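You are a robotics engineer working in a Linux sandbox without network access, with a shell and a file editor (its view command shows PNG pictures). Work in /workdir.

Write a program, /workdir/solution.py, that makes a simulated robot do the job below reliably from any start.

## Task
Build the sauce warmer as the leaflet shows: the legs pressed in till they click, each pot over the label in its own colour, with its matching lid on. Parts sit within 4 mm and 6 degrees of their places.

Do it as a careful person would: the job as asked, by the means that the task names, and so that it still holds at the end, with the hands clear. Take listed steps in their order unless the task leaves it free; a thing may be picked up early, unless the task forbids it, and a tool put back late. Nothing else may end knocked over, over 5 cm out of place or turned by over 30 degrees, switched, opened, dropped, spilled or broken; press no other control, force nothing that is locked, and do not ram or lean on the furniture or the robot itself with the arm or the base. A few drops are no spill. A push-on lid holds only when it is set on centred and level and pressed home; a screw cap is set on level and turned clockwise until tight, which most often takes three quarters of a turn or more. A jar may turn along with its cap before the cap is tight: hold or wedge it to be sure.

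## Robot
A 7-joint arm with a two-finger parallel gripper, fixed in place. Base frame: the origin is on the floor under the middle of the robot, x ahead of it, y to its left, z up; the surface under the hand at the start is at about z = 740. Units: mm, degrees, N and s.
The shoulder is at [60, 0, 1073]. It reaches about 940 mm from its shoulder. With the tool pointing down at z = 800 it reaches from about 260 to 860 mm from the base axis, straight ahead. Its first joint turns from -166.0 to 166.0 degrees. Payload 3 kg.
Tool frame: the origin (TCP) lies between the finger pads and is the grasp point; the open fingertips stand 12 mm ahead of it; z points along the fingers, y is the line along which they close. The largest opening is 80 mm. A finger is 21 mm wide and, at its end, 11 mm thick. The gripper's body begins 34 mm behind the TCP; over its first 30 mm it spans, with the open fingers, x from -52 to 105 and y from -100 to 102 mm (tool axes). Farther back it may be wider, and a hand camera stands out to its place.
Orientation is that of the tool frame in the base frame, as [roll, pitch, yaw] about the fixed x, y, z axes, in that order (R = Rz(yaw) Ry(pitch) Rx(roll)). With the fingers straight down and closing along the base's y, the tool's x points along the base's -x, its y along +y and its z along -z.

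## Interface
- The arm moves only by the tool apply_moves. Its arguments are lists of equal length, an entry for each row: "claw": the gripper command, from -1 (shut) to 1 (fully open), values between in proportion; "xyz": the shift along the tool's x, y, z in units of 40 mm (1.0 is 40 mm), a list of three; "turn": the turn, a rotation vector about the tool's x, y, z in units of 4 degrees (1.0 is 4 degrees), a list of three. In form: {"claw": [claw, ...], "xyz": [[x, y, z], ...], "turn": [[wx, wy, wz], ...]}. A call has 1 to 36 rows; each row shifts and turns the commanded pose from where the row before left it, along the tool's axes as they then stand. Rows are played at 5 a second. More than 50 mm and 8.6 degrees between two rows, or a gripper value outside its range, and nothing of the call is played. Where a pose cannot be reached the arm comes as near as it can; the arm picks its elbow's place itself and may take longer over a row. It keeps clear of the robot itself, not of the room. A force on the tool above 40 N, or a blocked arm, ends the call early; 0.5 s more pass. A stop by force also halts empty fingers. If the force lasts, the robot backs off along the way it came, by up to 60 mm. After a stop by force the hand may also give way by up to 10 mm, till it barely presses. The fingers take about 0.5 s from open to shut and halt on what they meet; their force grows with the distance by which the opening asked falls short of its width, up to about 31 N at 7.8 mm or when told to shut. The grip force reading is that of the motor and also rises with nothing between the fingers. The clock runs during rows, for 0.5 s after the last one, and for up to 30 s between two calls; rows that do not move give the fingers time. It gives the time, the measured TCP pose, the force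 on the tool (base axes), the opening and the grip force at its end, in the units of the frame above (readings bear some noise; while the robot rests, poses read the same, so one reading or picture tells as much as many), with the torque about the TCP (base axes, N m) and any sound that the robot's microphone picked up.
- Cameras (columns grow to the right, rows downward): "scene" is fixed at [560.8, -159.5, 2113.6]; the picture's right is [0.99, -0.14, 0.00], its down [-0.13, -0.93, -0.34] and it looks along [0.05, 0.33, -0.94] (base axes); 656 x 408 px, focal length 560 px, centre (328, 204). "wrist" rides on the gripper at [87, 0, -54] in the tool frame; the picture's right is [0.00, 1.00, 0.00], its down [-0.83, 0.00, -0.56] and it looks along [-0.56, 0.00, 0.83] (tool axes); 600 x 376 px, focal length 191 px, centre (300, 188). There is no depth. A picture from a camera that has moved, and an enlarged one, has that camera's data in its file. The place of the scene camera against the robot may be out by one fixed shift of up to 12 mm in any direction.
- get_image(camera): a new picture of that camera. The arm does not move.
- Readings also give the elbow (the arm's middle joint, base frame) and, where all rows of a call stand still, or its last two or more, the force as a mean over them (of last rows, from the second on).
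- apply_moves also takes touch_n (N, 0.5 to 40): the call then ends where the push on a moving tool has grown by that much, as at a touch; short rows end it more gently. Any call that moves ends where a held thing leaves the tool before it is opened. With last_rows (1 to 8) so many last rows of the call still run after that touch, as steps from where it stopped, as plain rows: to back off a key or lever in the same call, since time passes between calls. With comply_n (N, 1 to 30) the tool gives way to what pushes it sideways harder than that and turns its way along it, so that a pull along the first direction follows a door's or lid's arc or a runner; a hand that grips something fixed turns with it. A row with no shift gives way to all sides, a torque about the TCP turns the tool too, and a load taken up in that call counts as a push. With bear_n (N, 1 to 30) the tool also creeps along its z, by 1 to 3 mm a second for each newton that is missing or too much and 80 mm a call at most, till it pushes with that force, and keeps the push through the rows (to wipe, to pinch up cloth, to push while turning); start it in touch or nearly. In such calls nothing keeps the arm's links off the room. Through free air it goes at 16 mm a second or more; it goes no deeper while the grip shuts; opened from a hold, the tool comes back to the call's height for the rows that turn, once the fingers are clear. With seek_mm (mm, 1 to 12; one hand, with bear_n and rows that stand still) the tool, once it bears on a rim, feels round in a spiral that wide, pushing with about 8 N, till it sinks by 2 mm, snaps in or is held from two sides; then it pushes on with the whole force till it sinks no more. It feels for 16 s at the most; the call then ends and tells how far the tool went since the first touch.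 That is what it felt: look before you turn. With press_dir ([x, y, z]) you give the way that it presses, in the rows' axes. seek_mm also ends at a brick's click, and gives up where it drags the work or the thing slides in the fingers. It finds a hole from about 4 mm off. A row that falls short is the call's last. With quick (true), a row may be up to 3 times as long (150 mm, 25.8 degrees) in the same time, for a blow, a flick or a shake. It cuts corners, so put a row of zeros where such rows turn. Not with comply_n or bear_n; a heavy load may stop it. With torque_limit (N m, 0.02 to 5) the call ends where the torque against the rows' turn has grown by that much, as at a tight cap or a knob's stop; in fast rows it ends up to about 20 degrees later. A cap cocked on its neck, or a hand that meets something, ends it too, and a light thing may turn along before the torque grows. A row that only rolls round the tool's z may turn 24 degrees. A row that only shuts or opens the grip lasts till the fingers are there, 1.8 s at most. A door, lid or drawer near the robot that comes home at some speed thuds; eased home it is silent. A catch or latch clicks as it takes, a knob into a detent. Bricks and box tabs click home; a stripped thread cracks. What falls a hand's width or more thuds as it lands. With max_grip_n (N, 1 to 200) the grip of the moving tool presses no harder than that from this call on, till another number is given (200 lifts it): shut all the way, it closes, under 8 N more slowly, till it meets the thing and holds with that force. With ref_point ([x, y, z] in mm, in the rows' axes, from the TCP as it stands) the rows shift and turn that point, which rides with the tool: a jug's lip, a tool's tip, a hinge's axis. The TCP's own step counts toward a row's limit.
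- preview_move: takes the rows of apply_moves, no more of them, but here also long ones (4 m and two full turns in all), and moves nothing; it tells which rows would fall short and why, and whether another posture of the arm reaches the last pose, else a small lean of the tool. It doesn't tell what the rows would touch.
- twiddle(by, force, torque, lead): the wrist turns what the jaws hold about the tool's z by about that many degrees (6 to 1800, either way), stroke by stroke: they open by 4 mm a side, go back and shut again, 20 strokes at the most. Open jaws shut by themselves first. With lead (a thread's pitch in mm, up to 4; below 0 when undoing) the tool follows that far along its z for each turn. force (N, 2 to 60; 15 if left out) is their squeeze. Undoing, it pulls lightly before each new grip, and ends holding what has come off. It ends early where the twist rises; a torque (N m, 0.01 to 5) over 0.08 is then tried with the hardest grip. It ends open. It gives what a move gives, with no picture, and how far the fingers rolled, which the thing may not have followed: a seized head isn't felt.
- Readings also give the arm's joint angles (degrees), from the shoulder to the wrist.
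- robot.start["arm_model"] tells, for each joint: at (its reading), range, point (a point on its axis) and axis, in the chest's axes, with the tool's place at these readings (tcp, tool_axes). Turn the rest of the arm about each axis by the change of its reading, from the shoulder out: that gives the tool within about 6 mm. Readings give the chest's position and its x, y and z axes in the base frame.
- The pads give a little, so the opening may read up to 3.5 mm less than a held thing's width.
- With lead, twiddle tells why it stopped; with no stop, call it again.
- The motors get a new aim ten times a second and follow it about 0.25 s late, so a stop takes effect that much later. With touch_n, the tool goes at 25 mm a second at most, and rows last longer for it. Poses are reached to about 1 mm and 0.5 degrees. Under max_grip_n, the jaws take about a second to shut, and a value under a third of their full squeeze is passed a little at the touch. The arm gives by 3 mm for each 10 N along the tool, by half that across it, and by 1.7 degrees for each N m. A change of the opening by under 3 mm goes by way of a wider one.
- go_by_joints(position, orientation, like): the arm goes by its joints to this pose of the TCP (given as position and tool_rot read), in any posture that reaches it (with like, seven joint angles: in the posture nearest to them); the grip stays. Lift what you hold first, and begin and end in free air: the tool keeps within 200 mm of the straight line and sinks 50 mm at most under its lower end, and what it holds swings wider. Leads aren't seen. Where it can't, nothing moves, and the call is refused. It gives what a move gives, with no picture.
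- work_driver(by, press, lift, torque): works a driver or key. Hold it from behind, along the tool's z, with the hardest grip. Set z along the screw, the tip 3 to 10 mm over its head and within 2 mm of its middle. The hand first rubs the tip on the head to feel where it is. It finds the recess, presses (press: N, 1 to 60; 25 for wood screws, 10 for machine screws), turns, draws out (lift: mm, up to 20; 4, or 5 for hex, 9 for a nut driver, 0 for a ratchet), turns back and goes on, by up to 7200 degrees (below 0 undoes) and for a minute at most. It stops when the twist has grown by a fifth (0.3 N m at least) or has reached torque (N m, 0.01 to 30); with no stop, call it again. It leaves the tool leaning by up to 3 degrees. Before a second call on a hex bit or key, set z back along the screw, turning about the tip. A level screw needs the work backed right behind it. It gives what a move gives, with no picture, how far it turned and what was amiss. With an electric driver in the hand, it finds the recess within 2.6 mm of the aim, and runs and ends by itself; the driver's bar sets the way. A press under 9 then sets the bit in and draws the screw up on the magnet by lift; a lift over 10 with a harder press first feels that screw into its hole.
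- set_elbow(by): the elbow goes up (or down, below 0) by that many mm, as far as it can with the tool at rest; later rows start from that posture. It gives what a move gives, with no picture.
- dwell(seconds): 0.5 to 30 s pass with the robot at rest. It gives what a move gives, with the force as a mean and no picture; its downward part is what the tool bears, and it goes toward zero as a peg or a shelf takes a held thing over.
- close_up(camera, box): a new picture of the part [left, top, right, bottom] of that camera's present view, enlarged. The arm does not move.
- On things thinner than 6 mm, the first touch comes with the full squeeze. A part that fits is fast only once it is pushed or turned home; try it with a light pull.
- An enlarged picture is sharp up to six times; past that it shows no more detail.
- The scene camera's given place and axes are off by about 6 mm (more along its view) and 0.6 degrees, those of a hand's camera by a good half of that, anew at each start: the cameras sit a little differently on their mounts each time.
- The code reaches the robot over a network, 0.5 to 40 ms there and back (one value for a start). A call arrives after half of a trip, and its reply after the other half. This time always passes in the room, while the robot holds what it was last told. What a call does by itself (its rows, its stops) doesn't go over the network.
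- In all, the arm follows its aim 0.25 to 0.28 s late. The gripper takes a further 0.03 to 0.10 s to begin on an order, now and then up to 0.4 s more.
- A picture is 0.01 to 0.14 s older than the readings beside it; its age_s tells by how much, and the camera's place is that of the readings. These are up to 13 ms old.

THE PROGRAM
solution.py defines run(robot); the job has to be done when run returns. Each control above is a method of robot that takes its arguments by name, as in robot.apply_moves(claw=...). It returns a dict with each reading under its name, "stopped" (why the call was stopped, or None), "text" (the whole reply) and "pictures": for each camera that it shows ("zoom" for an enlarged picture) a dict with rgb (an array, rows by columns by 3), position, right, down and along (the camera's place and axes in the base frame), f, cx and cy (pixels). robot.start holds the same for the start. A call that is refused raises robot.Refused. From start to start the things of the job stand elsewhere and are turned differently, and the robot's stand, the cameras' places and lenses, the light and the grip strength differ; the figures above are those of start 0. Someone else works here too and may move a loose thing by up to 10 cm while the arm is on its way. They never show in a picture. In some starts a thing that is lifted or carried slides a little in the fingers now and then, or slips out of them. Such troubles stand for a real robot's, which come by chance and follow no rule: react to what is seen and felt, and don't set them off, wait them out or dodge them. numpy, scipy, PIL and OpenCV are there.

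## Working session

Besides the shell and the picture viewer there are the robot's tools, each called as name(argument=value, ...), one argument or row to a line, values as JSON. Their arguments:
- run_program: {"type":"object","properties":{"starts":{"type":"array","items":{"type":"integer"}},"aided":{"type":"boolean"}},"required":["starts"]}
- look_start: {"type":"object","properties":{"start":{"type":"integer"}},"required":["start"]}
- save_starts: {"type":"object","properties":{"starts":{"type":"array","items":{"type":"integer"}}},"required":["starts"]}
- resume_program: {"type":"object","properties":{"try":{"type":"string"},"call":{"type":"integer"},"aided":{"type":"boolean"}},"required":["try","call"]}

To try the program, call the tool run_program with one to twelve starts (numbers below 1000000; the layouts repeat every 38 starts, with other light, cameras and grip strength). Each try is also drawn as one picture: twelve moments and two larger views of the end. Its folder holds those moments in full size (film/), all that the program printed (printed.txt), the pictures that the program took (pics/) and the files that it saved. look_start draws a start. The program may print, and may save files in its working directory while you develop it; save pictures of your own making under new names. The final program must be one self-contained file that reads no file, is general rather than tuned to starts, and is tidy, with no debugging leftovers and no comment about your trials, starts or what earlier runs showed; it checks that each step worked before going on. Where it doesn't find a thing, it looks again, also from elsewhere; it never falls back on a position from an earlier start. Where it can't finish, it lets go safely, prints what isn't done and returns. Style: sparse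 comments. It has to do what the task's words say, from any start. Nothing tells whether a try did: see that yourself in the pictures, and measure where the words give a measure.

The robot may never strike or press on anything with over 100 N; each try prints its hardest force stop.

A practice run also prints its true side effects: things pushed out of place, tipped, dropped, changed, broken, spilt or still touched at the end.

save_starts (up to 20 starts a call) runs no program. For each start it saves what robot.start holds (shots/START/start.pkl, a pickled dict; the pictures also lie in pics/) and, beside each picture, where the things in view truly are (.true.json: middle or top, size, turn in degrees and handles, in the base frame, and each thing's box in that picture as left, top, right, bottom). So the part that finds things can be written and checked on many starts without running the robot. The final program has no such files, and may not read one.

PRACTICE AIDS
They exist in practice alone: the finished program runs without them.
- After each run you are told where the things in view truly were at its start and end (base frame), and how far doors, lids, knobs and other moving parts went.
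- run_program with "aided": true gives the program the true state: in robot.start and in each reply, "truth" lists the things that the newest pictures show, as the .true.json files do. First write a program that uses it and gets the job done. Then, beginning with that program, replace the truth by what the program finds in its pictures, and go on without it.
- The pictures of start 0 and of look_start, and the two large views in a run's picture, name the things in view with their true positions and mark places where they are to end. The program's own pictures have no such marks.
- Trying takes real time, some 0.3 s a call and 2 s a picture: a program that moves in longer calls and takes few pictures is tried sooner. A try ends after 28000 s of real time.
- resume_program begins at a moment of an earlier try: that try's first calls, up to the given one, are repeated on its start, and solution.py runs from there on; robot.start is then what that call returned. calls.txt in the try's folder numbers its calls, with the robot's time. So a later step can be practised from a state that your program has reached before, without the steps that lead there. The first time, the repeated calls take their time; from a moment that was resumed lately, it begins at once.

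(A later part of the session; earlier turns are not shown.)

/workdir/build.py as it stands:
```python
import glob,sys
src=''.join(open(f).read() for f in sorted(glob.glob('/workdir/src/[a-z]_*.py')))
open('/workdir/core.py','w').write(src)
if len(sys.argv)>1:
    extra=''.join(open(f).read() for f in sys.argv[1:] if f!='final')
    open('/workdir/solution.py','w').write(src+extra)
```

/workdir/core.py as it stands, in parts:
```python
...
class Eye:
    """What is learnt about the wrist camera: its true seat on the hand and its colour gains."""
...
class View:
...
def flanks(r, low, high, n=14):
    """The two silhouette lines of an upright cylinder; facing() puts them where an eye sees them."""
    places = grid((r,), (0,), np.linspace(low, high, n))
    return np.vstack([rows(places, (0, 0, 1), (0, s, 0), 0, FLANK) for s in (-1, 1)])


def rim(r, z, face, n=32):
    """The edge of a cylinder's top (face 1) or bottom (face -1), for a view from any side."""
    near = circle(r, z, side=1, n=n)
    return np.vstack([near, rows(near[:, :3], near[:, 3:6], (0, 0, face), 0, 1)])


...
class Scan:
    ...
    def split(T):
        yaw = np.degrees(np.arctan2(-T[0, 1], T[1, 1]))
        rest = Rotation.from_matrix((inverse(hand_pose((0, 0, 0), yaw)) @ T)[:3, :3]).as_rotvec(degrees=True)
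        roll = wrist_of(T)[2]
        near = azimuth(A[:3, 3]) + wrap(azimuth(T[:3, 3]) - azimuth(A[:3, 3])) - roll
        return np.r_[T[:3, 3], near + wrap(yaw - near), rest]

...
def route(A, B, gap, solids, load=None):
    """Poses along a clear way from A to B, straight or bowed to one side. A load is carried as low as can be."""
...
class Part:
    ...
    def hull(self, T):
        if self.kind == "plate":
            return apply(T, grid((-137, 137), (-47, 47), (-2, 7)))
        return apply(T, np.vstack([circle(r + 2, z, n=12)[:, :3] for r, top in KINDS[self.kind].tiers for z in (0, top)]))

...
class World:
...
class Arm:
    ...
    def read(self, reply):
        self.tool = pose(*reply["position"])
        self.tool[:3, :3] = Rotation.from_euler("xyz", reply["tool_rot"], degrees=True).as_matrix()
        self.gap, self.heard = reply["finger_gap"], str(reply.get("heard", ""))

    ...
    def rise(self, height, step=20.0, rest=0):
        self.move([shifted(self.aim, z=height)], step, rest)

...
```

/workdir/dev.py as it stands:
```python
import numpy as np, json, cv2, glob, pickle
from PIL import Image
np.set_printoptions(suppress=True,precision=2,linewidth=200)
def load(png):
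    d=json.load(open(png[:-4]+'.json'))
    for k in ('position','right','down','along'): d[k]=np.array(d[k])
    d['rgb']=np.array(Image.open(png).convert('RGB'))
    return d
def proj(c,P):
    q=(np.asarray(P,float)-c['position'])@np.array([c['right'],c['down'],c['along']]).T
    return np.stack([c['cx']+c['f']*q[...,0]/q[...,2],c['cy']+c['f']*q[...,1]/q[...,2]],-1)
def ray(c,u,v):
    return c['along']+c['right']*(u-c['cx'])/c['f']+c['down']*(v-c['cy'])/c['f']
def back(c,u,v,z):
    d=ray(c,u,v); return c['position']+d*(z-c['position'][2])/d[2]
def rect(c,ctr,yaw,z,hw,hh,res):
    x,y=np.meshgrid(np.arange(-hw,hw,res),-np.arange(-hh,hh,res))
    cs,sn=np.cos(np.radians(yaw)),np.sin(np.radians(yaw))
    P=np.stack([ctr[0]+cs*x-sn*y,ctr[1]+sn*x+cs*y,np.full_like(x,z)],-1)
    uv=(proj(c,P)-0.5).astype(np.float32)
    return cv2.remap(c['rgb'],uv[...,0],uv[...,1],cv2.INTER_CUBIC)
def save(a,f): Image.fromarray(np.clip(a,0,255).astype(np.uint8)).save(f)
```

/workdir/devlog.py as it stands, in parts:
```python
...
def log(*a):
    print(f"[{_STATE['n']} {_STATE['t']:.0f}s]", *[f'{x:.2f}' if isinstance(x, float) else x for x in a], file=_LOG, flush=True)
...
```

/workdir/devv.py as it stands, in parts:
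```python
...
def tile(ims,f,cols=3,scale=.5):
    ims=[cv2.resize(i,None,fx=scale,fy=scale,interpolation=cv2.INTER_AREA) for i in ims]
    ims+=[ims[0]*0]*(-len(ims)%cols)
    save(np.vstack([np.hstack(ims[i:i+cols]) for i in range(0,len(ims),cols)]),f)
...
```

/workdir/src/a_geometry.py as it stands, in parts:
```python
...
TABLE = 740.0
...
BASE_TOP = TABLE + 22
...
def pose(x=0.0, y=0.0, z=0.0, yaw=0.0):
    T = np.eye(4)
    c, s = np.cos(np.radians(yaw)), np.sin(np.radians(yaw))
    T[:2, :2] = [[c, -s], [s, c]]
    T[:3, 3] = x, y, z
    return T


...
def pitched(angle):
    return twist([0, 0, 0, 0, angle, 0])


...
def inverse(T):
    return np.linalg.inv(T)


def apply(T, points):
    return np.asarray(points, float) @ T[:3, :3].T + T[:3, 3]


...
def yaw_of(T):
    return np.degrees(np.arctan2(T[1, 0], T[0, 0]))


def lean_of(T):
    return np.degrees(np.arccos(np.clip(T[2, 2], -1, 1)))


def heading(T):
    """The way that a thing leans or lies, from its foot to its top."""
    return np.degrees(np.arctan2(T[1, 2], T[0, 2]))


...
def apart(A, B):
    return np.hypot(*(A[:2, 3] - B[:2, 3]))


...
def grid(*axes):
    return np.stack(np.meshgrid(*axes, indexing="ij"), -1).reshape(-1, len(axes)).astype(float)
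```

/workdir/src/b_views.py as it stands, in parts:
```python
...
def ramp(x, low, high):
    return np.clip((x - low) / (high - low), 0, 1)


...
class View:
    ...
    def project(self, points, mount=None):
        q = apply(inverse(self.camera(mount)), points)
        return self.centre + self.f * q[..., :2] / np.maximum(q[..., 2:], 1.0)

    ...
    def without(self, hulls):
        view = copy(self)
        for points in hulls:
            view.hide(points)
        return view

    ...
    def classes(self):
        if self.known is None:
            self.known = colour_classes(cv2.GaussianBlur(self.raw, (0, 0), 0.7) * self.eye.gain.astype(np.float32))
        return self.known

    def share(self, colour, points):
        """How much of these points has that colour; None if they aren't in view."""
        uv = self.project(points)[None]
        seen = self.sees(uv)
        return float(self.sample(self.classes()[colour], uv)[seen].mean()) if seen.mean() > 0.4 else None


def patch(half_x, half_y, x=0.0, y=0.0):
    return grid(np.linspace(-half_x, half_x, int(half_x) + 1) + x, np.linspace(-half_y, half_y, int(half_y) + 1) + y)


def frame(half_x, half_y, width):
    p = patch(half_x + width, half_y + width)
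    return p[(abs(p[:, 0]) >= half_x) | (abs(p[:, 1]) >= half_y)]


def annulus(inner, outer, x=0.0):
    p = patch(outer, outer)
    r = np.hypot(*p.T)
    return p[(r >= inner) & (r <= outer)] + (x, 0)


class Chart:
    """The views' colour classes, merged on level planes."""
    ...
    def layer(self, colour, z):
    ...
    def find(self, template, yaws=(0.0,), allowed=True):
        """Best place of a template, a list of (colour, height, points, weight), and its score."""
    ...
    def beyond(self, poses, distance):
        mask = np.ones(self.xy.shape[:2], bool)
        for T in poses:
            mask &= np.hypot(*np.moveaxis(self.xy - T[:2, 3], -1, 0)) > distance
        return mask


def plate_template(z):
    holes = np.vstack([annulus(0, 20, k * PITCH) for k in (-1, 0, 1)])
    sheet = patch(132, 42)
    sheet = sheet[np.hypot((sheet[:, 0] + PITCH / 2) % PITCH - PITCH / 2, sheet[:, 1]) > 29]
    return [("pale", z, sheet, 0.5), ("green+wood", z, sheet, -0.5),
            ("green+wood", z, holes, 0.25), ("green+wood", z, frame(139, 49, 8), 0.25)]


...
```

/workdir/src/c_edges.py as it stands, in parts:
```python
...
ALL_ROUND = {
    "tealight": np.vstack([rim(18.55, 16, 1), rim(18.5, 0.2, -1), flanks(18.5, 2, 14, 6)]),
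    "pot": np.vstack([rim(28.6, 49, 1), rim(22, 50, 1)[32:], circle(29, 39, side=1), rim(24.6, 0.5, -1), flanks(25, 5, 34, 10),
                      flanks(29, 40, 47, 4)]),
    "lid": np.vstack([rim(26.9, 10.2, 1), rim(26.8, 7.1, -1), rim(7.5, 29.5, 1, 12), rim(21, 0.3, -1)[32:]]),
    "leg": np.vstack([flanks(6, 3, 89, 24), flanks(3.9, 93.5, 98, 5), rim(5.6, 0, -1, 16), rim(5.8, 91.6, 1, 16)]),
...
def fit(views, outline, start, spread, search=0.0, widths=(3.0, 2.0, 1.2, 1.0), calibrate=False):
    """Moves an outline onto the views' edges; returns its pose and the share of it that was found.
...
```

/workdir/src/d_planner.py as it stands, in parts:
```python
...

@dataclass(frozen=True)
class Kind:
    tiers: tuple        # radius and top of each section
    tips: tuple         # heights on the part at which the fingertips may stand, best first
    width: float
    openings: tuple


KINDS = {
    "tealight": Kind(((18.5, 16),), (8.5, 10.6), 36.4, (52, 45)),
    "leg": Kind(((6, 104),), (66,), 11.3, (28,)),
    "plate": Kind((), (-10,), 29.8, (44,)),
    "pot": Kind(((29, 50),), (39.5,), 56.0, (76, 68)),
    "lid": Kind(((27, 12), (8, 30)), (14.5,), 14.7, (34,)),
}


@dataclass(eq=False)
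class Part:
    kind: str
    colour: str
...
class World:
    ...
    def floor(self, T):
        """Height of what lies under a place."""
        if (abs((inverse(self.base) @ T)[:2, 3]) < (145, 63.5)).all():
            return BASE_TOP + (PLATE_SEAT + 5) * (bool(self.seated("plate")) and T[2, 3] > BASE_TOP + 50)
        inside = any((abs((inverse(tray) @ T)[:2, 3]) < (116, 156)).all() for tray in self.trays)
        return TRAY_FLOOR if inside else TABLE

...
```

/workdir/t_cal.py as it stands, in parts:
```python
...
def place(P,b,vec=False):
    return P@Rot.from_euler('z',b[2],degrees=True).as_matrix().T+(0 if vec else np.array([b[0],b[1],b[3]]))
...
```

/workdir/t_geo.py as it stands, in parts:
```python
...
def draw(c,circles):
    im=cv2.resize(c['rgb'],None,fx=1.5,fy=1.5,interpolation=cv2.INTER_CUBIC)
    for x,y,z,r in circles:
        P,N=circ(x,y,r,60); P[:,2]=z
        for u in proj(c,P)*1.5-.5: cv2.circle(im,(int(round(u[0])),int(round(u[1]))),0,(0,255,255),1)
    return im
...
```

run_program(
  starts=[39,40,41,43,44,46],
  aided=true,
)

```text
start 39: the program crashed; ended at 70 s after 40 calls; force stops 0; side effects: none; picture: runs/026_start39/film.png
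truly, at the start (base frame, mm): slate base middle [441.0, 442.0, 751.0], turned 147.0 degrees; warmer plate middle [120.0, 661.0, 758.0], turned 49.0 degrees; tealight middle [585.0, 18.0, 752.0], turned 128.0 degrees; red sauce pot middle [755.0, 92.0, 765.0], turned 129.0 degrees; red pot lid middle [604.0, 106.0, 759.0], turned -47.0 degrees; tealight middle [236.0, 416.0, 748.0], turned 75.0 degrees; black sauce pot middle [731.0, 195.0, 769.0], turned 135.0 degrees; black pot lid middle [496.0, 148.0, 759.0], turned -22.0 degrees; tealight middle [354.0, 239.0, 748.0], turned 37.0 degrees; pink sauce pot middle [752.0, 296.0, 765.0], turned -158.0 degrees; pink pot lid middle [371.0, 318.0, 755.0], turned -140.0 degrees; warmer leg middle [143.0, 520.0, 800.0], turned 139.0 degrees; warmer leg middle [183.0, 565.0, 800.0], turned 139.0 degrees; warmer leg middle [223.0, 610.0, 800.0], turned 139.0 degrees; warmer leg middle [262.0, 655.0, 800.0], turned 139.0 degrees; green leg tray middle [147.0, 637.0, 753.0], turned -41.0 degrees
truly, at the end (base frame, mm): slate base middle [441.0, 442.0, 751.0], turned 147.0 degrees; warmer plate middle [120.0, 661.0, 758.0], turned 49.0 degrees; tealight middle [585.0, 18.0, 752.0], turned 128.0 degrees; red sauce pot middle [755.0, 92.0, 765.0], turned 129.0 degrees; red pot lid middle [604.0, 106.0, 759.0], turned -47.0 degrees; tealight middle [259.0, 400.0, 748.0], turned 104.0 degrees; black sauce pot middle [731.0, 195.0, 769.0], turned 135.0 degrees; black pot lid middle [496.0, 148.0, 759.0], turned -22.0 degrees; tealight middle [354.0, 239.0, 748.0], turned 37.0 degrees; pink sauce pot middle [752.0, 296.0, 765.0], turned -158.0 degrees; pink pot lid middle [371.0, 318.0, 755.0], turned -140.0 degrees;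 warmer leg middle [143.0, 520.0, 800.0], turned 139.0 degrees; warmer leg middle [178.0, 464.0, 746.0], turned -27.0 degrees; warmer leg middle [223.0, 610.0, 800.0], turned 139.0 degrees; warmer leg middle [262.0, 655.0, 800.0], turned 139.0 degrees; green leg tray middle [147.0, 637.0, 753.0], turned -41.0 degrees
Traceback (most recent call last):
  File "solution.py", line 1405, in _scatter
    j.travel(hand_pose(spot[:3,3]*(1,1,0)+(0,0,980),azimuth(spot[:3,3])))
    ~~~~~~~~^^^^^^^^^^^^^^^^^^^^^^^^^^^^^^^^^^^^^^^^^^^^^^^^^^^^^^^^^^^^^
  File "solution.py", line 924, in travel
    self.arm.move(route(self.arm.aim, goal, self.arm.gap, solids, load), 35, rest)
    ~~~~~~~~~~~~~^^^^^^^^^^^^^^^^^^^^^^^^^^^^^^^^^^^^^^^^^^^^^^^^^^^^^^^^^^^^^^^^^
  File "solution.py", line 863, in move
    raise Setback(f"a move ended early ({stop})")
<run_path>.Setback: a move ended early (the pose wasn't reached)

During handling of the above exception, another exception occurred:

Traceback (most recent call last):
  File "solution.py", line 1381, in run
    _run2(robot)
    ~~~~~^^^^^^^
  File "solution.py", line 1364, in run
    _run(_Spy(robot))
    ~~~~^^^^^^^^^^^^^
  File "solution.py", line 1418, in _data
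    out=_scatter(j,robot,['leg','leg','pot','lid','tealight'],rng)
  File "solution.py", line 1407, in _scatter
    log('SETBACK',e); j.load=None; a.open_to(70); a.rise(100)
                                                  ~~~~~~^^^^^
  File "solution.py", line 866, in rise
    self.move([shifted(self.aim, z=height)], step, rest)
    ~~~~~~~~~^^^^^^^^^^^^^^^^^^^^^^^^^^^^^^^^^^^^^^^^^^^
  File "solution.py", line 863, in move
    raise Setback(f"a move ended early ({stop})")
<run_path>.Setback: a move ended early (the pose wasn't reached)

start 40: the program ran to its end; ended at 244 s after 132 calls; force stops 0; side effects: none; picture: runs/026_start40/film.png
truly, at the start (base frame, mm): slate base middle [522.0, 351.0, 751.0], turned -52.0 degrees; warmer plate middle [258.0, 586.0, 758.0], turned 39.0 degrees; tealight middle [837.0, 180.0, 752.0], turned -143.0 degrees; red sauce pot middle [929.0, 67.0, 765.0], turned 47.0 degrees; red pot lid middle [533.0, 140.0, 755.0], turned 2.0 degrees; tealight middle [389.0, 216.0, 748.0], turned 136.0 degrees; black sauce pot middle [686.0, 390.0, 765.0], turned -167.0 degrees; black pot lid middle [709.0, 4.0, 759.0], turned 44.0 degrees; tealight middle [845.0, -34.0, 748.0], turned -101.0 degrees; pink sauce pot middle [452.0, 180.0, 765.0], turned -139.0 degrees; pink pot lid middle [754.0, 192.0, 759.0], turned 42.0 degrees; warmer leg middle [257.0, 443.0, 800.0], turned 129.0 degrees; warmer leg middle [304.0, 481.0, 800.0], turned 129.0 degrees; warmer leg middle [351.0, 519.0, 800.0], turned 129.0 degrees; warmer leg middle [397.0, 556.0, 800.0], turned 129.0 degrees
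truly, at the end (base frame, mm): slate base middle [522.0, 351.0, 751.0], turned -52.0 degrees; warmer plate middle [258.0, 586.0, 758.0], turned 39.0 degrees; tealight middle [837.0, 180.0, 752.0], turned -143.0 degrees; red sauce pot middle [929.0, 67.0, 765.0], turned 47.0 degrees; red pot lid middle [619.0, 42.0, 759.0], turned 66.0 degrees; tealight middle [527.0, 353.0, 768.0], turned 96.0 degrees; black sauce pot middle [482.0, 384.0, 789.0], turned 87.0 degrees; black pot lid middle [707.0, 4.0, 759.0], turned 45.0 degrees; tealight middle [845.0, -34.0, 748.0], turned -101.0 degrees; pink sauce pot middle [452.0, 180.0, 765.0], turned -139.0 degrees; pink pot lid middle [755.0, 193.0, 759.0], turned 42.0 degrees; warmer leg middle [741.0, 6.0, 750.0], turned 5.0 degrees; warmer leg middle [304.0, 481.0, 800.0], turned 129.0 degrees; warmer leg middle [351.0, 519.0, 800.0], turned 129.0 degrees; warmer leg middle [702.0, 146.0, 754.0], turned 128.0 degrees; warmer leaflet middle [780.0, 539.0, 873.0], turned -45.0 degrees

start 41: the program crashed; ended at 97 s after 55 calls; force stops 0; side effects: none; picture: runs/026_start41/film.png
truly, at the start (base frame, mm): slate base middle [551.0, 390.0, 751.0], turned -46.0 degrees; warmer plate middle [273.0, 643.0, 758.0], turned 50.0 degrees; tealight middle [667.0, 199.0, 752.0], turned -42.0 degrees; red sauce pot middle [794.0, -11.0, 765.0], turned -166.0 degrees; red pot lid middle [744.0, 175.0, 759.0], turned 111.0 degrees; tealight middle [651.0, 469.0, 748.0], turned -65.0 degrees; black sauce pot middle [831.0, 136.0, 769.0], turned 2.0 degrees; black pot lid middle [707.0, 260.0, 759.0], turned -108.0 degrees; tealight middle [605.0, 531.0, 748.0], turned 122.0 degrees; pink sauce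 pot middle [731.0, 54.0, 769.0], turned 135.0 degrees; pink pot lid middle [487.0, 275.0, 755.0], turned 93.0 degrees; warmer leg middle [300.0, 503.0, 800.0], turned 140.0 degrees; warmer leg middle [339.0, 549.0, 800.0], turned 140.0 degrees; warmer leg middle [377.0, 595.0, 800.0], turned 140.0 degrees; warmer leg middle [416.0, 642.0, 800.0], turned 140.0 degrees; green leg tray middle [300.0, 620.0, 753.0], turned -40.0 degrees
truly, at the end (base frame, mm): slate base middle [551.0, 390.0, 751.0], turned -46.0 degrees; warmer plate middle [274.0, 642.0, 758.0], turned 50.0 degrees; tealight middle [667.0, 199.0, 752.0], turned -42.0 degrees; red sauce pot middle [794.0, -11.0, 765.0], turned -166.0 degrees; red pot lid middle [744.0, 175.0, 759.0], turned 111.0 degrees; tealight middle [651.0, 469.0, 748.0], turned -65.0 degrees; black sauce pot middle [831.0, 136.0, 769.0], turned 1.0 degrees; black pot lid middle [707.0, 260.0, 759.0], turned -108.0 degrees; tealight middle [605.0, 531.0, 748.0], turned 122.0 degrees; pink sauce pot middle [731.0, 54.0, 769.0], turned 135.0 degrees; pink pot lid middle [487.0, 275.0, 755.0], turned 93.0 degrees; warmer leg middle [760.0, 248.0, 750.0], turned -63.0 degrees; warmer leg middle [339.0, 549.0, 800.0], turned 140.0 degrees; warmer leg middle [738.0, 123.0, 750.0], turned 102.0 degrees; warmer leg middle [416.0, 641.0, 800.0], turned 140.0 degrees; green pot tray middle [750.0, 177.0, 747.0], turned -45.0 degrees
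Traceback (most recent call last):
  File "solution.py", line 1405, in _scatter
    j.travel(hand_pose(spot[:3,3]*(1,1,0)+(0,0,980),azimuth(spot[:3,3])))
    ~~~~~~~~^^^^^^^^^^^^^^^^^^^^^^^^^^^^^^^^^^^^^^^^^^^^^^^^^^^^^^^^^^^^^
  File "solution.py", line 924, in travel
    self.arm.move(route(self.arm.aim, goal, self.arm.gap, solids, load), 35, rest)
    ~~~~~~~~~~~~~^^^^^^^^^^^^^^^^^^^^^^^^^^^^^^^^^^^^^^^^^^^^^^^^^^^^^^^^^^^^^^^^^
  File "solution.py", line 863, in move
    raise Setback(f"a move ended early ({stop})")
<run_path>.Setback: a move ended early (the pose wasn't reached)

During handling of the above exception, another exception occurred:

Traceback (most recent call last):
  File "solution.py", line 1381, in run
    _run2(robot)
    ~~~~~^^^^^^^
  File "solution.py", line 1364, in run
    _run(_Spy(robot))
    ~~~~^^^^^^^^^^^^^
  File "solution.py", line 1418, in _data
    out=_scatter(j,robot,['leg','leg','pot','lid','tealight'],rng)
  File "solution.py", line 1407, in _scatter
    log('SETBACK',e); j.load=None; a.open_to(70); a.rise(100)
                                                  ~~~~~~^^^^^
  File "solution.py", line 866, in rise
    self.move([shifted(self.aim, z=height)], step, rest)
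    ~~~~~~~~~^^^^^^^^^^^^^^^^^^^^^^^^^^^^^^^^^^^^^^^^^^^
  File "solution.py", line 863, in move
    raise Setback(f"a move ended early ({stop})")
<run_path>.Setback: a move ended early (the pose wasn't reached)

start 43: the program ran to its end; ended at 219 s after 118 calls; force stops 0; side effects: none; picture: runs/026_start43/film.png
truly, at the start (base frame, mm): slate base middle [244.0, 540.0, 751.0], turned -45.0 degrees; warmer plate middle [-7.0, 794.0, 758.0], turned 43.0 degrees; tealight middle [261.0, 324.0, 748.0], turned -57.0 degrees; red sauce pot middle [620.0, 465.0, 765.0], turned 99.0 degrees; red pot lid middle [371.0, 325.0, 759.0], turned 136.0 degrees; tealight middle [181.0, 440.0, 748.0], turned 90.0 degrees; black sauce pot middle [360.0, 585.0, 765.0], turned -43.0 degrees; black pot lid middle [540.0, 180.0, 755.0], turned 37.0 degrees; tealight middle [212.0, 365.0, 748.0], turned 78.0 degrees; pink sauce pot middle [484.0, 110.0, 765.0], turned 57.0 degrees; pink pot lid middle [470.0, 276.0, 759.0], turned -129.0 degrees; warmer leg middle [3.0, 653.0, 800.0], turned 133.0 degrees; warmer leg middle [46.0, 694.0, 800.0], turned 133.0 degrees; warmer leg middle [90.0, 735.0, 800.0], turned 133.0 degrees; warmer leg middle [133.0, 776.0, 800.0], turned 133.0 degrees; green pot tray middle [467.0, 318.0, 747.0], turned -45.0 degrees
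truly, at the end (base frame, mm): slate base middle [244.0, 540.0, 751.0], turned -45.0 degrees; warmer plate middle [-7.0, 794.0, 758.0], turned 43.0 degrees; tealight middle [261.0, 324.0, 748.0], turned -57.0 degrees; red sauce pot middle [620.0, 465.0, 765.0], turned 99.0 degrees; red pot lid middle [369.0, 326.0, 759.0], turned 137.0 degrees; tealight middle [324.0, 489.0, 770.0], turned -130.0 degrees; black sauce pot middle [419.0, 574.0, 765.0], turned -44.0 degrees; tealight middle [212.0, 365.0, 748.0], turned 78.0 degrees; pink pot lid middle [123.0, 653.0, 764.0], turned 33.0 degrees; warmer leg middle [3.0, 653.0, 800.0], turned 133.0 degrees; warmer leg middle [46.0, 694.0, 800.0], turned 133.0 degrees; warmer leg middle [458.0, 425.0, 755.0], turned -113.0 degrees; green pot tray middle [467.0, 318.0, 747.0], turned -45.0 degrees; warmer leaflet middle [477.0, 738.0, 873.0], turned -40.0 degrees; green leg tray middle [17.0, 769.0, 753.0], turned -47.0 degrees

start 44: the program crashed; ended at 96 s after 53 calls; force stops 0; side effects: wm leg1 on the floor; picture: runs/026_start44/film.png
truly, at the start (base frame, mm): slate base middle [213.0, 548.0, 751.0], turned 32.0 degrees; warmer plate middle [-27.0, 816.0, 758.0], turned 37.0 degrees; tealight middle [314.0, 443.0, 748.0], turned 125.0 degrees; red sauce pot middle [542.0, 368.0, 769.0], turned 41.0 degrees; red pot lid middle [413.0, 540.0, 755.0], turned 104.0 degrees; tealight middle [226.0, 333.0, 748.0], turned 35.0 degrees; black sauce pot middle [697.0, 309.0, 765.0], turned -19.0 degrees; black pot lid middle [474.0, 111.0, 755.0], turned 164.0 degrees; tealight middle [607.0, 484.0, 748.0], turned -155.0 degrees; pink sauce pot middle [448.0, 195.0, 769.0], turned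 135.0 degrees; pink pot lid middle [413.0, 317.0, 759.0], turned -40.0 degrees; warmer leg middle [-33.0, 674.0, 800.0], turned 127.0 degrees; warmer leg middle [15.0, 710.0, 800.0], turned 127.0 degrees; warmer leg middle [63.0, 746.0, 800.0], turned 127.0 degrees; warmer leg middle [111.0, 783.0, 800.0], turned 127.0 degrees
truly, at the end (base frame, mm): slate base middle [213.0, 548.0, 751.0], turned 32.0 degrees; warmer plate middle [-27.0, 816.0, 758.0], turned 37.0 degrees; tealight middle [314.0, 443.0, 748.0], turned 125.0 degrees; red sauce pot middle [542.0, 368.0, 769.0], turned 41.0 degrees; red pot lid middle [413.0, 540.0, 755.0], turned 104.0 degrees; tealight middle [226.0, 333.0, 748.0], turned 35.0 degrees; black sauce pot middle [697.0, 309.0, 765.0], turned -19.0 degrees; black pot lid middle [474.0, 111.0, 755.0], turned 164.0 degrees; tealight middle [607.0, 484.0, 748.0], turned -155.0 degrees; pink sauce pot middle [448.0, 195.0, 769.0], turned 135.0 degrees; pink pot lid middle [413.0, 317.0, 759.0], turned -40.0 degrees; warmer leg middle [-33.0, 674.0, 800.0], turned 127.0 degrees; warmer leg middle [-115.0, 344.0, 6.0], turned -31.0 degrees; warmer leg middle [379.0, 664.0, 746.0], turned 64.0 degrees; warmer leg middle [111.0, 783.0, 800.0], turned 127.0 degrees; green leg tray middle [-6.0, 788.0, 753.0], turned -53.0 degrees
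Traceback (most recent call last):
  File "solution.py", line 1405, in _scatter
    j.travel(hand_pose(spot[:3,3]*(1,1,0)+(0,0,980),azimuth(spot[:3,3])))
    ~~~~~~~~^^^^^^^^^^^^^^^^^^^^^^^^^^^^^^^^^^^^^^^^^^^^^^^^^^^^^^^^^^^^^
  File "solution.py", line 924, in travel
    self.arm.move(route(self.arm.aim, goal, self.arm.gap, solids, load), 35, rest)
    ~~~~~~~~~~~~~^^^^^^^^^^^^^^^^^^^^^^^^^^^^^^^^^^^^^^^^^^^^^^^^^^^^^^^^^^^^^^^^^
  File "solution.py", line 863, in move
    raise Setback(f"a move ended early ({stop})")
<run_path>.Setback: a move ended early (the pose wasn't reached)

During handling of the above exception, another exception occurred:

Traceback (most recent call last):
  File "solution.py", line 1381, in run
    _run2(robot)
    ~~~~~^^^^^^^
  File "solution.py", line 1364, in run
    _run(_Spy(robot))
    ~~~~^^^^^^^^^^^^^
  File "solution.py", line 1418, in _data
    out=_scatter(j,robot,['leg','leg','pot','lid','tealight'],rng)
  File "solution.py", line 1407, in _scatter
    log('SETBACK',e); j.load=None; a.open_to(70); a.rise(100)
                                                  ~~~~~~^^^^^
  File "solution.py", line 866, in rise
    self.move([shifted(self.aim, z=height)], step, rest)
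    ~~~~~~~~~^^^^^^^^^^^^^^^^^^^^^^^^^^^^^^^^^^^^^^^^^^^
  File "solution.py", line 863, in move
    raise Setback(f"a move ended early ({stop})")
<run_path>.Setback: a move ended early (the pose wasn't reached)

start 46: the program ran to its end; ended at 213 s after 114 calls; force stops 0; side effects: none; picture: runs/026_start46/film.png
truly, at the start (base frame, mm): slate base middle [681.0, 14.0, 751.0], turned 72.0 degrees; warmer plate middle [590.0, 402.0, 758.0], turned 9.0 degrees; tealight middle [685.0, -375.0, 752.0], turned -137.0 degrees; red sauce pot middle [525.0, -461.0, 765.0], turned -163.0 degrees; red pot lid middle [657.0, -255.0, 759.0], turned -57.0 degrees; tealight middle [789.0, -446.0, 748.0], turned 175.0 degrees; black sauce pot middle [811.0, -359.0, 765.0], turned 62.0 degrees; black pot lid middle [504.0, -375.0, 759.0], turned 91.0 degrees; tealight middle [470.0, -2.0, 748.0], turned -23.0 degrees; pink sauce pot middle [479.0, -136.0, 765.0], turned -156.0 degrees; pink pot lid middle [824.0, -241.0, 755.0], turned 16.0 degrees; warmer leg middle [520.0, 279.0, 800.0], turned 99.0 degrees; warmer leg middle [579.0, 289.0, 800.0], turned 99.0 degrees; warmer leg middle [638.0, 299.0, 800.0], turned 99.0 degrees; warmer leg middle [697.0, 309.0, 800.0], turned 99.0 degrees; green pot tray middle [605.0, -305.0, 747.0], turned -90.0 degrees
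truly, at the end (base frame, mm): slate base middle [681.0, 14.0, 751.0], turned 72.0 degrees; warmer plate middle [590.0, 402.0, 758.0], turned 9.0 degrees; tealight middle [709.0, -317.0, 752.0], turned -136.0 degrees; red sauce pot middle [709.0, -85.0, 789.0], turned 156.0 degrees; tealight middle [789.0, -446.0, 748.0], turned 175.0 degrees; black sauce pot middle [811.0, -359.0, 765.0], turned 62.0 degrees; tealight middle [470.0, -2.0, 748.0], turned -23.0 degrees; pink sauce pot middle [479.0, -136.0, 765.0], turned -156.0 degrees; pink pot lid middle [824.0, -241.0, 755.0], turned 16.0 degrees; warmer leg middle [520.0, 279.0, 800.0], turned 99.0 degrees; warmer leg middle [525.0, 76.0, 746.0], turned -71.0 degrees; warmer leg middle [697.0, 309.0, 800.0], turned 99.0 degrees; warmer leaflet middle [907.0, 29.0, 873.0], turned -87.0 degrees; green pot tray middle [605.0, -305.0, 747.0], turned -90.0 degrees
```

```bash
cd /workdir && for d in runs/026*; do echo $d $(ls -la $d/data.pkl | awk '{print $5}'); grep "truth \|SETBACK\|no spot" $d/log.txt | cut -d']' -f2- | tr '\n' ';' | cut -c1-500; echo; done
```

```text
runs/026_start39
 SETBACK a move ended early (the pose wasn't reached);

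runs/026_start40 18289450
 truth leg [702. 146. 754.] 85; truth leg [741.   6. 750.] 90; truth black pot [482. 384. 789.] 82; truth red lid [619.  42. 759.] 136; truth tealight [527. 353. 768.] 14;

runs/026_start41
 SETBACK a move ended early (the pose wasn't reached);

runs/026_start43 16257694
 SETBACK the fingers met something above the black pot; truth leg [384. 262. 750.] 90; truth leg [458. 425. 755.] 84; truth pink lid [123. 653. 764.] 42; truth tealight [324. 489. 770.] 0;

runs/026_start44
 SETBACK a move ended early (the pose wasn't reached);

runs/026_start46 14225945
 no spot lid; SETBACK the tealight isn't where it was; truth leg [ 625. -315.  750.] 90; truth leg [525.  76. 746.] 90; truth red pot [709. -85. 789.] 82;
ls: cannot access 'runs/026_start39/data.pkl': No such file or directory
ls: cannot access 'runs/026_start41/data.pkl': No such file or directory
ls: cannot access 'runs/026_start44/data.pkl': No such file or directory
```

```bash
cd /workdir
cat >> devlog.py <<'E'
_run3 = run
def run(robot):
    try:
        _run3(robot)
    except Exception:
        import traceback; log('CRASH', traceback.format_exc()); print('CRASH')
E
cat > t_fall.py <<'E'
from devv import *
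import time,sys
np.set_printoptions(suppress=True,precision=2,linewidth=200)
def unpack(d,eye):
    G=d['given']; v=View(dict(rgb=d['raw'],f=d['f'],cx=d['centre'][0],cy=d['centre'][1],right=G[:3,0],down=G[:3,1],along=G[:3,2],position=G[:3,3]),eye,d['tool'],d['gap']); return v
def data(pat='runs/*/data.pkl'):
    for f in sorted(glob.glob(pat)):
        D=pickle.load(open(f,'rb')); eye=Eye(); eye.mount,eye.gain=D['mount'],D['gain']
        w=World(); w.__dict__.update(D['world']); w.parts=[Part(*p) for p in w.parts]
        for k in ('first','second'): D[k]=[unpack(v,eye) for v in D[k]]
        for i in D['items']: i['views']=[unpack(v,eye) for v in i['views']]; i['part']=w.parts[i['index']]
        yield f.split('/')[1],D,w
if __name__=='__main__':
    ims=[np.clip(i['views'][0].raw,0,255).astype(np.uint8) for _,D,w in data() for i in D['items']]
    tile(ims,'tmp/h.png',4,.55)
E
python3 t_fall.py
```

```text
(no output)
```

View /workdir/tmp/h.png

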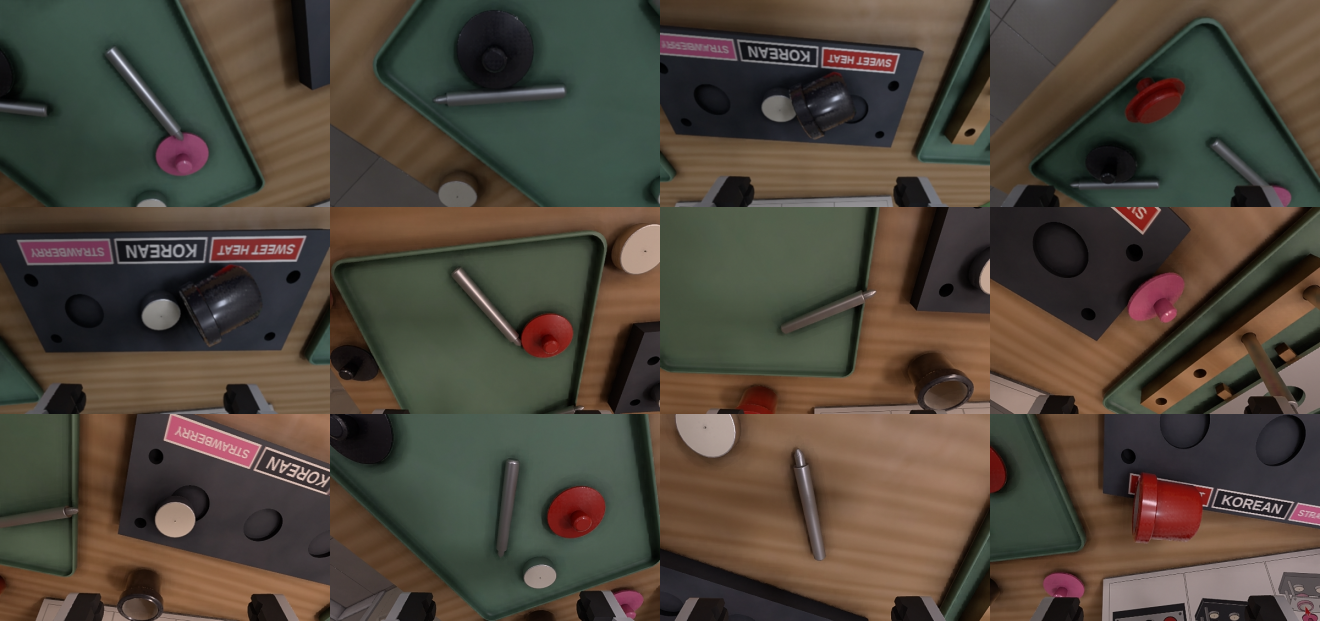

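```bash
cd /workdir && python3 - <<'E'
f='src/b_views.py'; s=open(f).read()
s=s.replace('''    def share(self, colour, points):''','''    def compare(self, earlier):
        """Adds the class "new": what an earlier picture from the same place didn't show, table and trays apart."""
        marks = grid((-100, 100), (-100, 100), (TABLE,)) + self.tool[:3, 3] * (1, 1, 0)
        warp = cv2.getPerspectiveTransform(*(v.project(marks).astype(np.float32) for v in (earlier, self)))
        now, then = (cv2.GaussianBlur(rgb, (0, 0), 0.7) for rgb in
                     (self.raw, cv2.warpPerspective(earlier.raw, warp, self.free.shape[::-1], borderMode=cv2.BORDER_REPLICATE)))
        change = np.maximum(now - cv2.dilate(then, None), cv2.erode(then, None) - now).max(-1) / (0.1 * then.mean(-1) + 5)
        known = self.classes()
        known["new"] = (ramp(change, 0.4, 1.4) * (1 - known["green"]) * (1 - 0.7 * known["wood"])).astype(np.float32)

    def share(self, colour, points):''')
s+='''

def fallen_template(kind, colour, floor):
    if kind == "leg":
        sides = np.vstack([patch(46, 3, y=y) for y in (-16, 16)])
        return [("new", floor + 7, patch(46, 3), 1.0), ("new", floor + 7, sides, -0.7)]
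    if kind == "plate":
        return plate_template(floor + 12)
    z, r = {"tealight": (floor + 14, 13), "pot": (floor + 30, 22), "lid": (floor + 12, 18)}[kind]
    return [(c, z, points, weight) for c in ("new", colour or "pale")
            for points, weight in ((annulus(0, r), 0.5), (annulus(r + 16, r + 22), -0.3))]
'''
open(f,'w').write(s)
E
python3 build.py; cat > t_fall2.py <<'E'
from t_fall import *
ims=[]
for name,D,w in data():
    hulls=[p.hull(p.T) for p in w.parts if p.T is not None]
    for v,e in zip(D['second'],D['first']): v.compare(e)
    ch=Chart([v.without(hulls) for v in D['second']],w.base[:2,3],660,3)
    im=np.dstack([ch.layer('new',747),ch.layer('green',747)*.3,ch.layer('slate',762)*.5])*255; ims.append(im.astype(np.uint8))
    for i in D['items']:
        p=i['part']; c=np.array(i['truth']['centre']); t=time.time(); found=[]; o=[]
        for _ in range(3):
            T,sc=max((ch.find(fallen_template(p.kind,p.colour,z),np.arange(0,180,8) if p.kind=='leg' else (0,),ch.beyond(found,40)) for z in (TABLE+2,BASE_TOP)),key=lambda r:r[1]); found.append(T)
            o.append(f'{sc:.2f}@{apart(T,pose(*c)):.0f}')
        print(name,p.name,i['truth']['tilt'],o,f'{time.time()-t:.1f}s')
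tile(ims,'tmp/h.png',3,1)
E
python3 t_fall2.py
```

```text
026_start40 leg 85 ['0.82@143', '0.84@6', '0.82@145'] 1.7s
026_start40 leg 90 ['0.82@2', '0.84@141', '0.82@1'] 1.5s
026_start40 black pot 82 ['0.52@25', '0.47@39', '0.45@366'] 0.5s
026_start40 red lid 136 ['0.95@5', '0.34@324', '0.31@365'] 0.5s
026_start40 tealight 14 ['0.83@4', '0.57@407', '0.56@582'] 0.5s
026_start43 leg 90 ['0.92@5', '0.84@183', '0.92@5'] 2.4s
026_start43 leg 84 ['0.92@184', '0.84@8', '0.92@184'] 2.0s
026_start43 pink lid 42 ['0.92@5', '0.43@263', '0.37@310'] 0.5s
026_start43 tealight 0 ['0.88@7', '0.49@214', '0.46@256'] 0.6s
026_start46 leg 90 ['0.86@403', '0.84@2', '0.86@403'] 2.7s
026_start46 leg 90 ['0.86@2', '0.84@402', '0.86@2'] 2.4s
026_start46 red pot 82 ['0.71@6', '0.71@6', '0.71@6'] 0.7s
```

View /workdir/tmp/h.png

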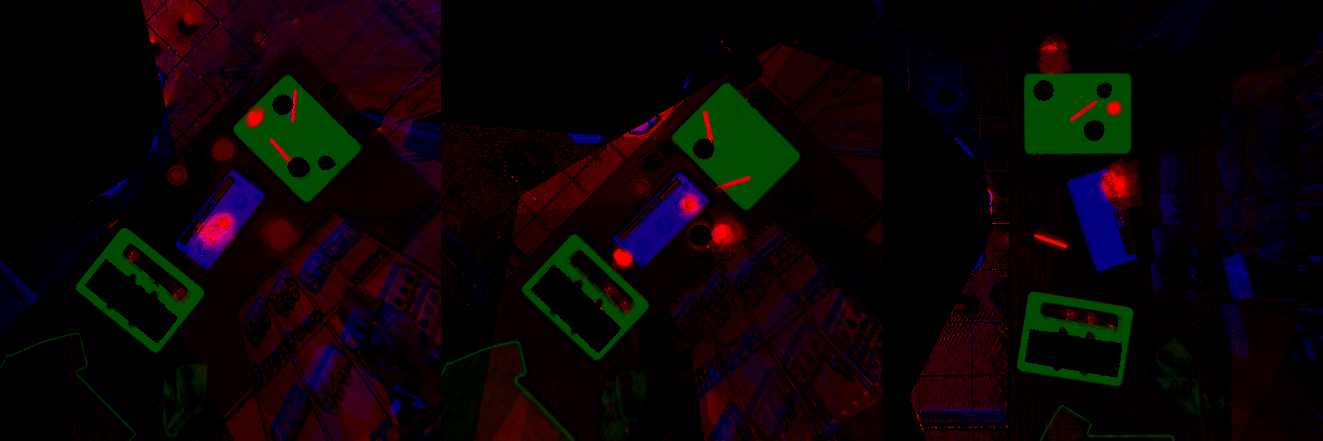

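```bash
cd /workdir && python3 - <<'E'
f='src/b_views.py'; s=open(f).read()
s=s.replace('''        change = np.maximum(now''','''        then *= np.median((now[self.free] + 1) / (then[self.free] + 1), 0)
        change = np.maximum(now''')
open(f,'w').write(s)
f='src/d_planner.py'; s=open(f).read()
a=s.index('@dataclass(frozen=True)'); b=s.index('@dataclass(eq=False)\nclass Part')
s=s[:a]+'''@dataclass(frozen=True)
class Kind:
    tiers: tuple        # radius and top of each section
    tips: tuple         # heights on the part at which the fingertips may stand, best first
    width: float
    openings: tuple
    middle: float
    rests: tuple        # lean and height of the middle for each way that it can lie


KINDS = {
    "tealight": Kind(((18.5, 16),), (8.5, 10.6), 36.4, (52, 45), 8, ((90, 18.5),)),
    "leg": Kind(((6, 104),), (66,), 11.3, (28,), 52, ((90, 6),)),
    "plate": Kind((), (-10,), 29.8, (44,), 2.5, ()),
    "pot": Kind(((29, 50),), (39.5,), 56.0, (76, 68), 25, ((82, 27),)),
    "lid": Kind(((27, 12), (8, 30)), (14.5,), 14.7, (34,), 15, ((45, 17), (136, 15))),
}


'''+s[b:]
open(f,'w').write(s)
f='src/c_edges.py'; s=open(f).read()
s=s.replace('''

LEVEL = ''','''

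def fit_about(pivot, views, outline, start, *args):
    """Like fit, with the turns taken about a point of the outline's frame."""
    T, found = fit(views, outline - np.pad(pivot, (0, 9)), start @ pose(*pivot), *args)
    return T @ inverse(pose(*pivot)), found


LEVEL = ''')
open(f,'w').write(s)
E
python3 build.py; cat > t_fall3.py <<'E'
from t_fall import *
ims=[]
def examine(part,place,floor,views):
    spec=KINDS[part.kind]; pivot=(0,0,spec.middle)
    rests=[(0,spec.middle+2,0)]*(part.kind!='leg')+[(lean,h,yaw) for lean,h in spec.rests for yaw in ((0,180) if part.kind=='leg' else range(0,360,24))]
    G=[pose(*place[:2,3],floor+h,yaw_of(place)+yaw)@pitched(lean)@pose(z=-spec.middle) for lean,h,yaw in rests]
    spread=np.array([2,4,5,2.5,3,0]) if part.kind=='leg' else np.array([4,4,4,5,5,0])
    R=[fit_about(pivot,views,ALL_ROUND[part.kind],g,spread,12) for g in G]
    R.sort(key=lambda r:-r[1])
    R=[fit_about(pivot,views,ALL_ROUND[part.kind],T,spread,4) for T,_ in R[:3]]
    R.sort(key=lambda r:-r[1])
    return R
for name,D,w in data(*sys.argv[1:]):
    hulls=[p.hull(p.T) for p in w.parts if p.T is not None]
    for v,e in zip(D['second'],D['first']): v.compare(e)
    ch=Chart([v.without(hulls) for v in D['second']],w.base[:2,3],660,3)
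    for i in D['items']:
        p=i['part']; c=np.array(i['truth']['centre']); t=time.time()
        T,sc=max((ch.find(fallen_template(p.kind,p.colour,z),np.arange(0,180,8) if p.kind=='leg' else (0,),~ch.beyond([pose(*c)],50)) for z in (TABLE+2,BASE_TOP)),key=lambda r:r[1])
        R=examine(p,T,w.floor(T),i['views'])
        print(name,p.name,len(i['views']),i['truth']['tilt'],f'start off {apart(T,pose(*c)):.0f}',[f'{f:.2f} {lean_of(T):.0f} {heading(T):.0f} {apply(T,(0,0,KINDS[p.kind].middle))-c}' for T,f in R[:2]],f'{time.time()-t:.1f}s')
        ims.append(draw(i['views'][0],ALL_ROUND[p.kind],R[0][0]))
tile(ims,'tmp/h.png',4,.28)
E
python3 t_fall3.py
```

```text
026_start40 leg 3 85 start off 6 ['0.64 85 51 [ 0.18  1.01 -0.39]', '0.58 95 -129 [-7.57 -8.54 -1.52]'] 1.1s
026_start40 leg 3 90 start off 2 ['0.40 90 -85 [ 2.87 -0.61  1.14]', '0.38 90 95 [ 1.74 11.44  1.71]'] 0.9s
026_start40 black pot 3 82 start off 26 ['0.36 87 -149 [ -6.23 -23.79 -11.19]', '0.31 71 -29 [ -6.24 -28.48  -8.  ]'] 3.1s
026_start40 red lid 3 136 start off 5 ['0.48 140 -133 [-0.51 -0.85 -1.89]', '0.46 140 -131 [-0.82 -0.54 -1.82]'] 4.0s
026_start40 tealight 3 14 start off 5 ['0.66 11 80 [-0.54 -0.31  0.56]', '0.36 118 -59 [ 1.59 -0.7  -0.74]'] 1.9s
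026_start43 leg 3 90 start off 5 ['0.68 90 78 [ 1.32  1.36 -0.03]', '0.61 90 -102 [ -1.25 -10.77  -0.03]'] 1.2s
026_start43 leg 3 84 start off 8 ['0.73 84 164 [0.61 0.33 0.42]', '0.68 97 -16 [12.41 -3.09 -1.  ]'] 1.0s
026_start43 pink lid 3 42 start off 6 ['0.76 41 135 [ 1.22 -0.79 -0.12]', '0.76 41 135 [ 1.23 -0.8  -0.14]'] 2.9s
026_start43 tealight 3 0 start off 6 ['0.83 2 -138 [ 1.22 -0.51 -0.06]', '0.39 125 -14 [ 5.57 -1.86  3.32]'] 2.1s
026_start46 leg 3 90 start off 2 ['0.62 90 -37 [-0.33 -0.72  0.98]', '0.60 91 144 [-9.14  6.07 -5.78]'] 1.5s
026_start46 leg 3 90 start off 2 ['0.51 92 19 [12.28  0.41 -4.86]', '0.38 90 -161 [-8.94 -8.99  0.38]'] 1.1s
026_start46 red pot 3 82 start off 6 ['0.64 81 -110 [ 0.03 -0.87 -1.46]', '0.64 80 -110 [-0.01 -0.87 -1.27]'] 2.6s
```

```bash
cd /workdir && cat > t_fall4.py <<'E'
from t_fall import *
def chroma(v,k):
    v=copy(v); L=np.log(v.raw*v.eye.gain+8); m=L.mean(-1,keepdims=True)
    v.raw=((100+k[0]*(L-m)+k[1]*(m-4.5))/v.eye.gain).astype(np.float32); return v
O=np.vstack([flanks(6,3,89,24),flanks(3.9,93,98,12),flanks(2.3,100.7,101.3,2),rim(5.6,0,-1,16),rim(5.8,91.6,1,16)])
items=[]
for name,D,w in data(*sys.argv[1:]):
    hulls=[p.hull(p.T) for p in w.parts if p.T is not None]
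    for v,e in zip(D['second'],D['first']): v.compare(e)
    ch=Chart([v.without(hulls) for v in D['second']],w.base[:2,3],660,3)
    for i in D['items']:
        p=i['part']; c=np.array(i['truth']['centre'])
        if p.kind!='leg': continue
        T,sc=max((ch.find(fallen_template(p.kind,p.colour,z),np.arange(0,180,8),~ch.beyond([pose(*c)],50)) for z in (TABLE+2,BASE_TOP)),key=lambda r:r[1])
        items.append((T,w.floor(T),i,c))
for k in (None,(300,40),(300,15)):
  print(k)
  for T,floor,i,c in items:
    V=[chroma(v,k) for v in i['views']] if k else i['views']; out=[]
    for yaw in (0,180):
        R=[fit_about((0,0,52),V,O,pose(*T[:2,3],floor+6+50*abs(np.sin(np.radians(t))),yaw_of(T)+yaw)@pitched(90+t)@pose(z=-52),np.array([.7,3,5,2,1,0]),14) for t in (0,-5,5,-10,10)]
        out.append(max(R,key=lambda r:r[1]))
    out.sort(key=lambda r:-r[1])
    print('  ',i['truth']['tilt'],[f'{f:.2f} {lean_of(T):.0f} {apply(T,(0,0,52))-c}' for T,f in out])
E
python3 t_fall4.py
```

```text
None
   85 ['0.61 85 [-0.15  0.62 -0.34]', '0.50 95 [-7.57 -8.53 -1.48]']
   90 ['0.54 89 [-0.26 -0.41 -0.97]', '0.46 91 [-1.33 11.94 -1.13]']
   90 ['0.70 90 [1.29 1.4  0.2 ]', '0.53 90 [ -1.23 -10.74   0.01]']
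   84 ['0.72 84 [0.62 0.33 0.41]', '0.61 96 [12.43 -3.06 -1.03]']
   90 ['0.61 90 [-0.34 -0.71  0.98]', '0.46 91 [-10.11   6.78   0.45]']
   90 ['0.47 86 [-1.92 -3.47  4.59]', '0.43 97 [11.44  1.34  4.31]']
(300, 40)
   85 ['0.86 85 [ 0.1   0.97 -0.02]', '0.63 94 [-7.59 -8.64 -1.23]']
   90 ['0.64 90 [-0.09 -0.5  -0.68]', '0.51 91 [-1.18 11.86 -0.78]']
   90 ['0.84 90 [1.37 1.36 0.42]', '0.63 90 [ -1.15 -10.71   0.5 ]']
   84 ['0.82 84 [0.63 0.28 0.57]', '0.69 97 [12.41 -3.16 -0.58]']
   90 ['0.86 90 [-0.07 -0.58  0.16]', '0.61 90 [-9.99  6.81 -0.01]']
   90 ['0.74 89 [-0.62 -1.04 -0.32]', '0.53 89 [ 2.38 -0.13 -0.37]']
(300, 15)
   85 ['0.85 86 [0.04 0.93 0.06]', '0.63 95 [-7.68 -8.69 -0.89]']
   90 ['0.65 90 [-0.04 -0.57 -0.53]', '0.48 90 [-1.17 11.63 -0.47]']
   90 ['0.80 90 [1.33 1.15 0.53]', '0.62 90 [ -1.2  -10.82   0.65]']
   84 ['0.83 84 [0.6  0.27 0.78]', '0.68 97 [12.46 -3.17 -0.63]']
   90 ['0.81 90 [-0.04 -0.58  0.13]', '0.58 89 [-9.22  6.23  0.37]']
   90 ['0.74 89 [-0.6  -1.04 -0.41]', '0.54 88 [ 2.1  -0.34  0.28]']
```

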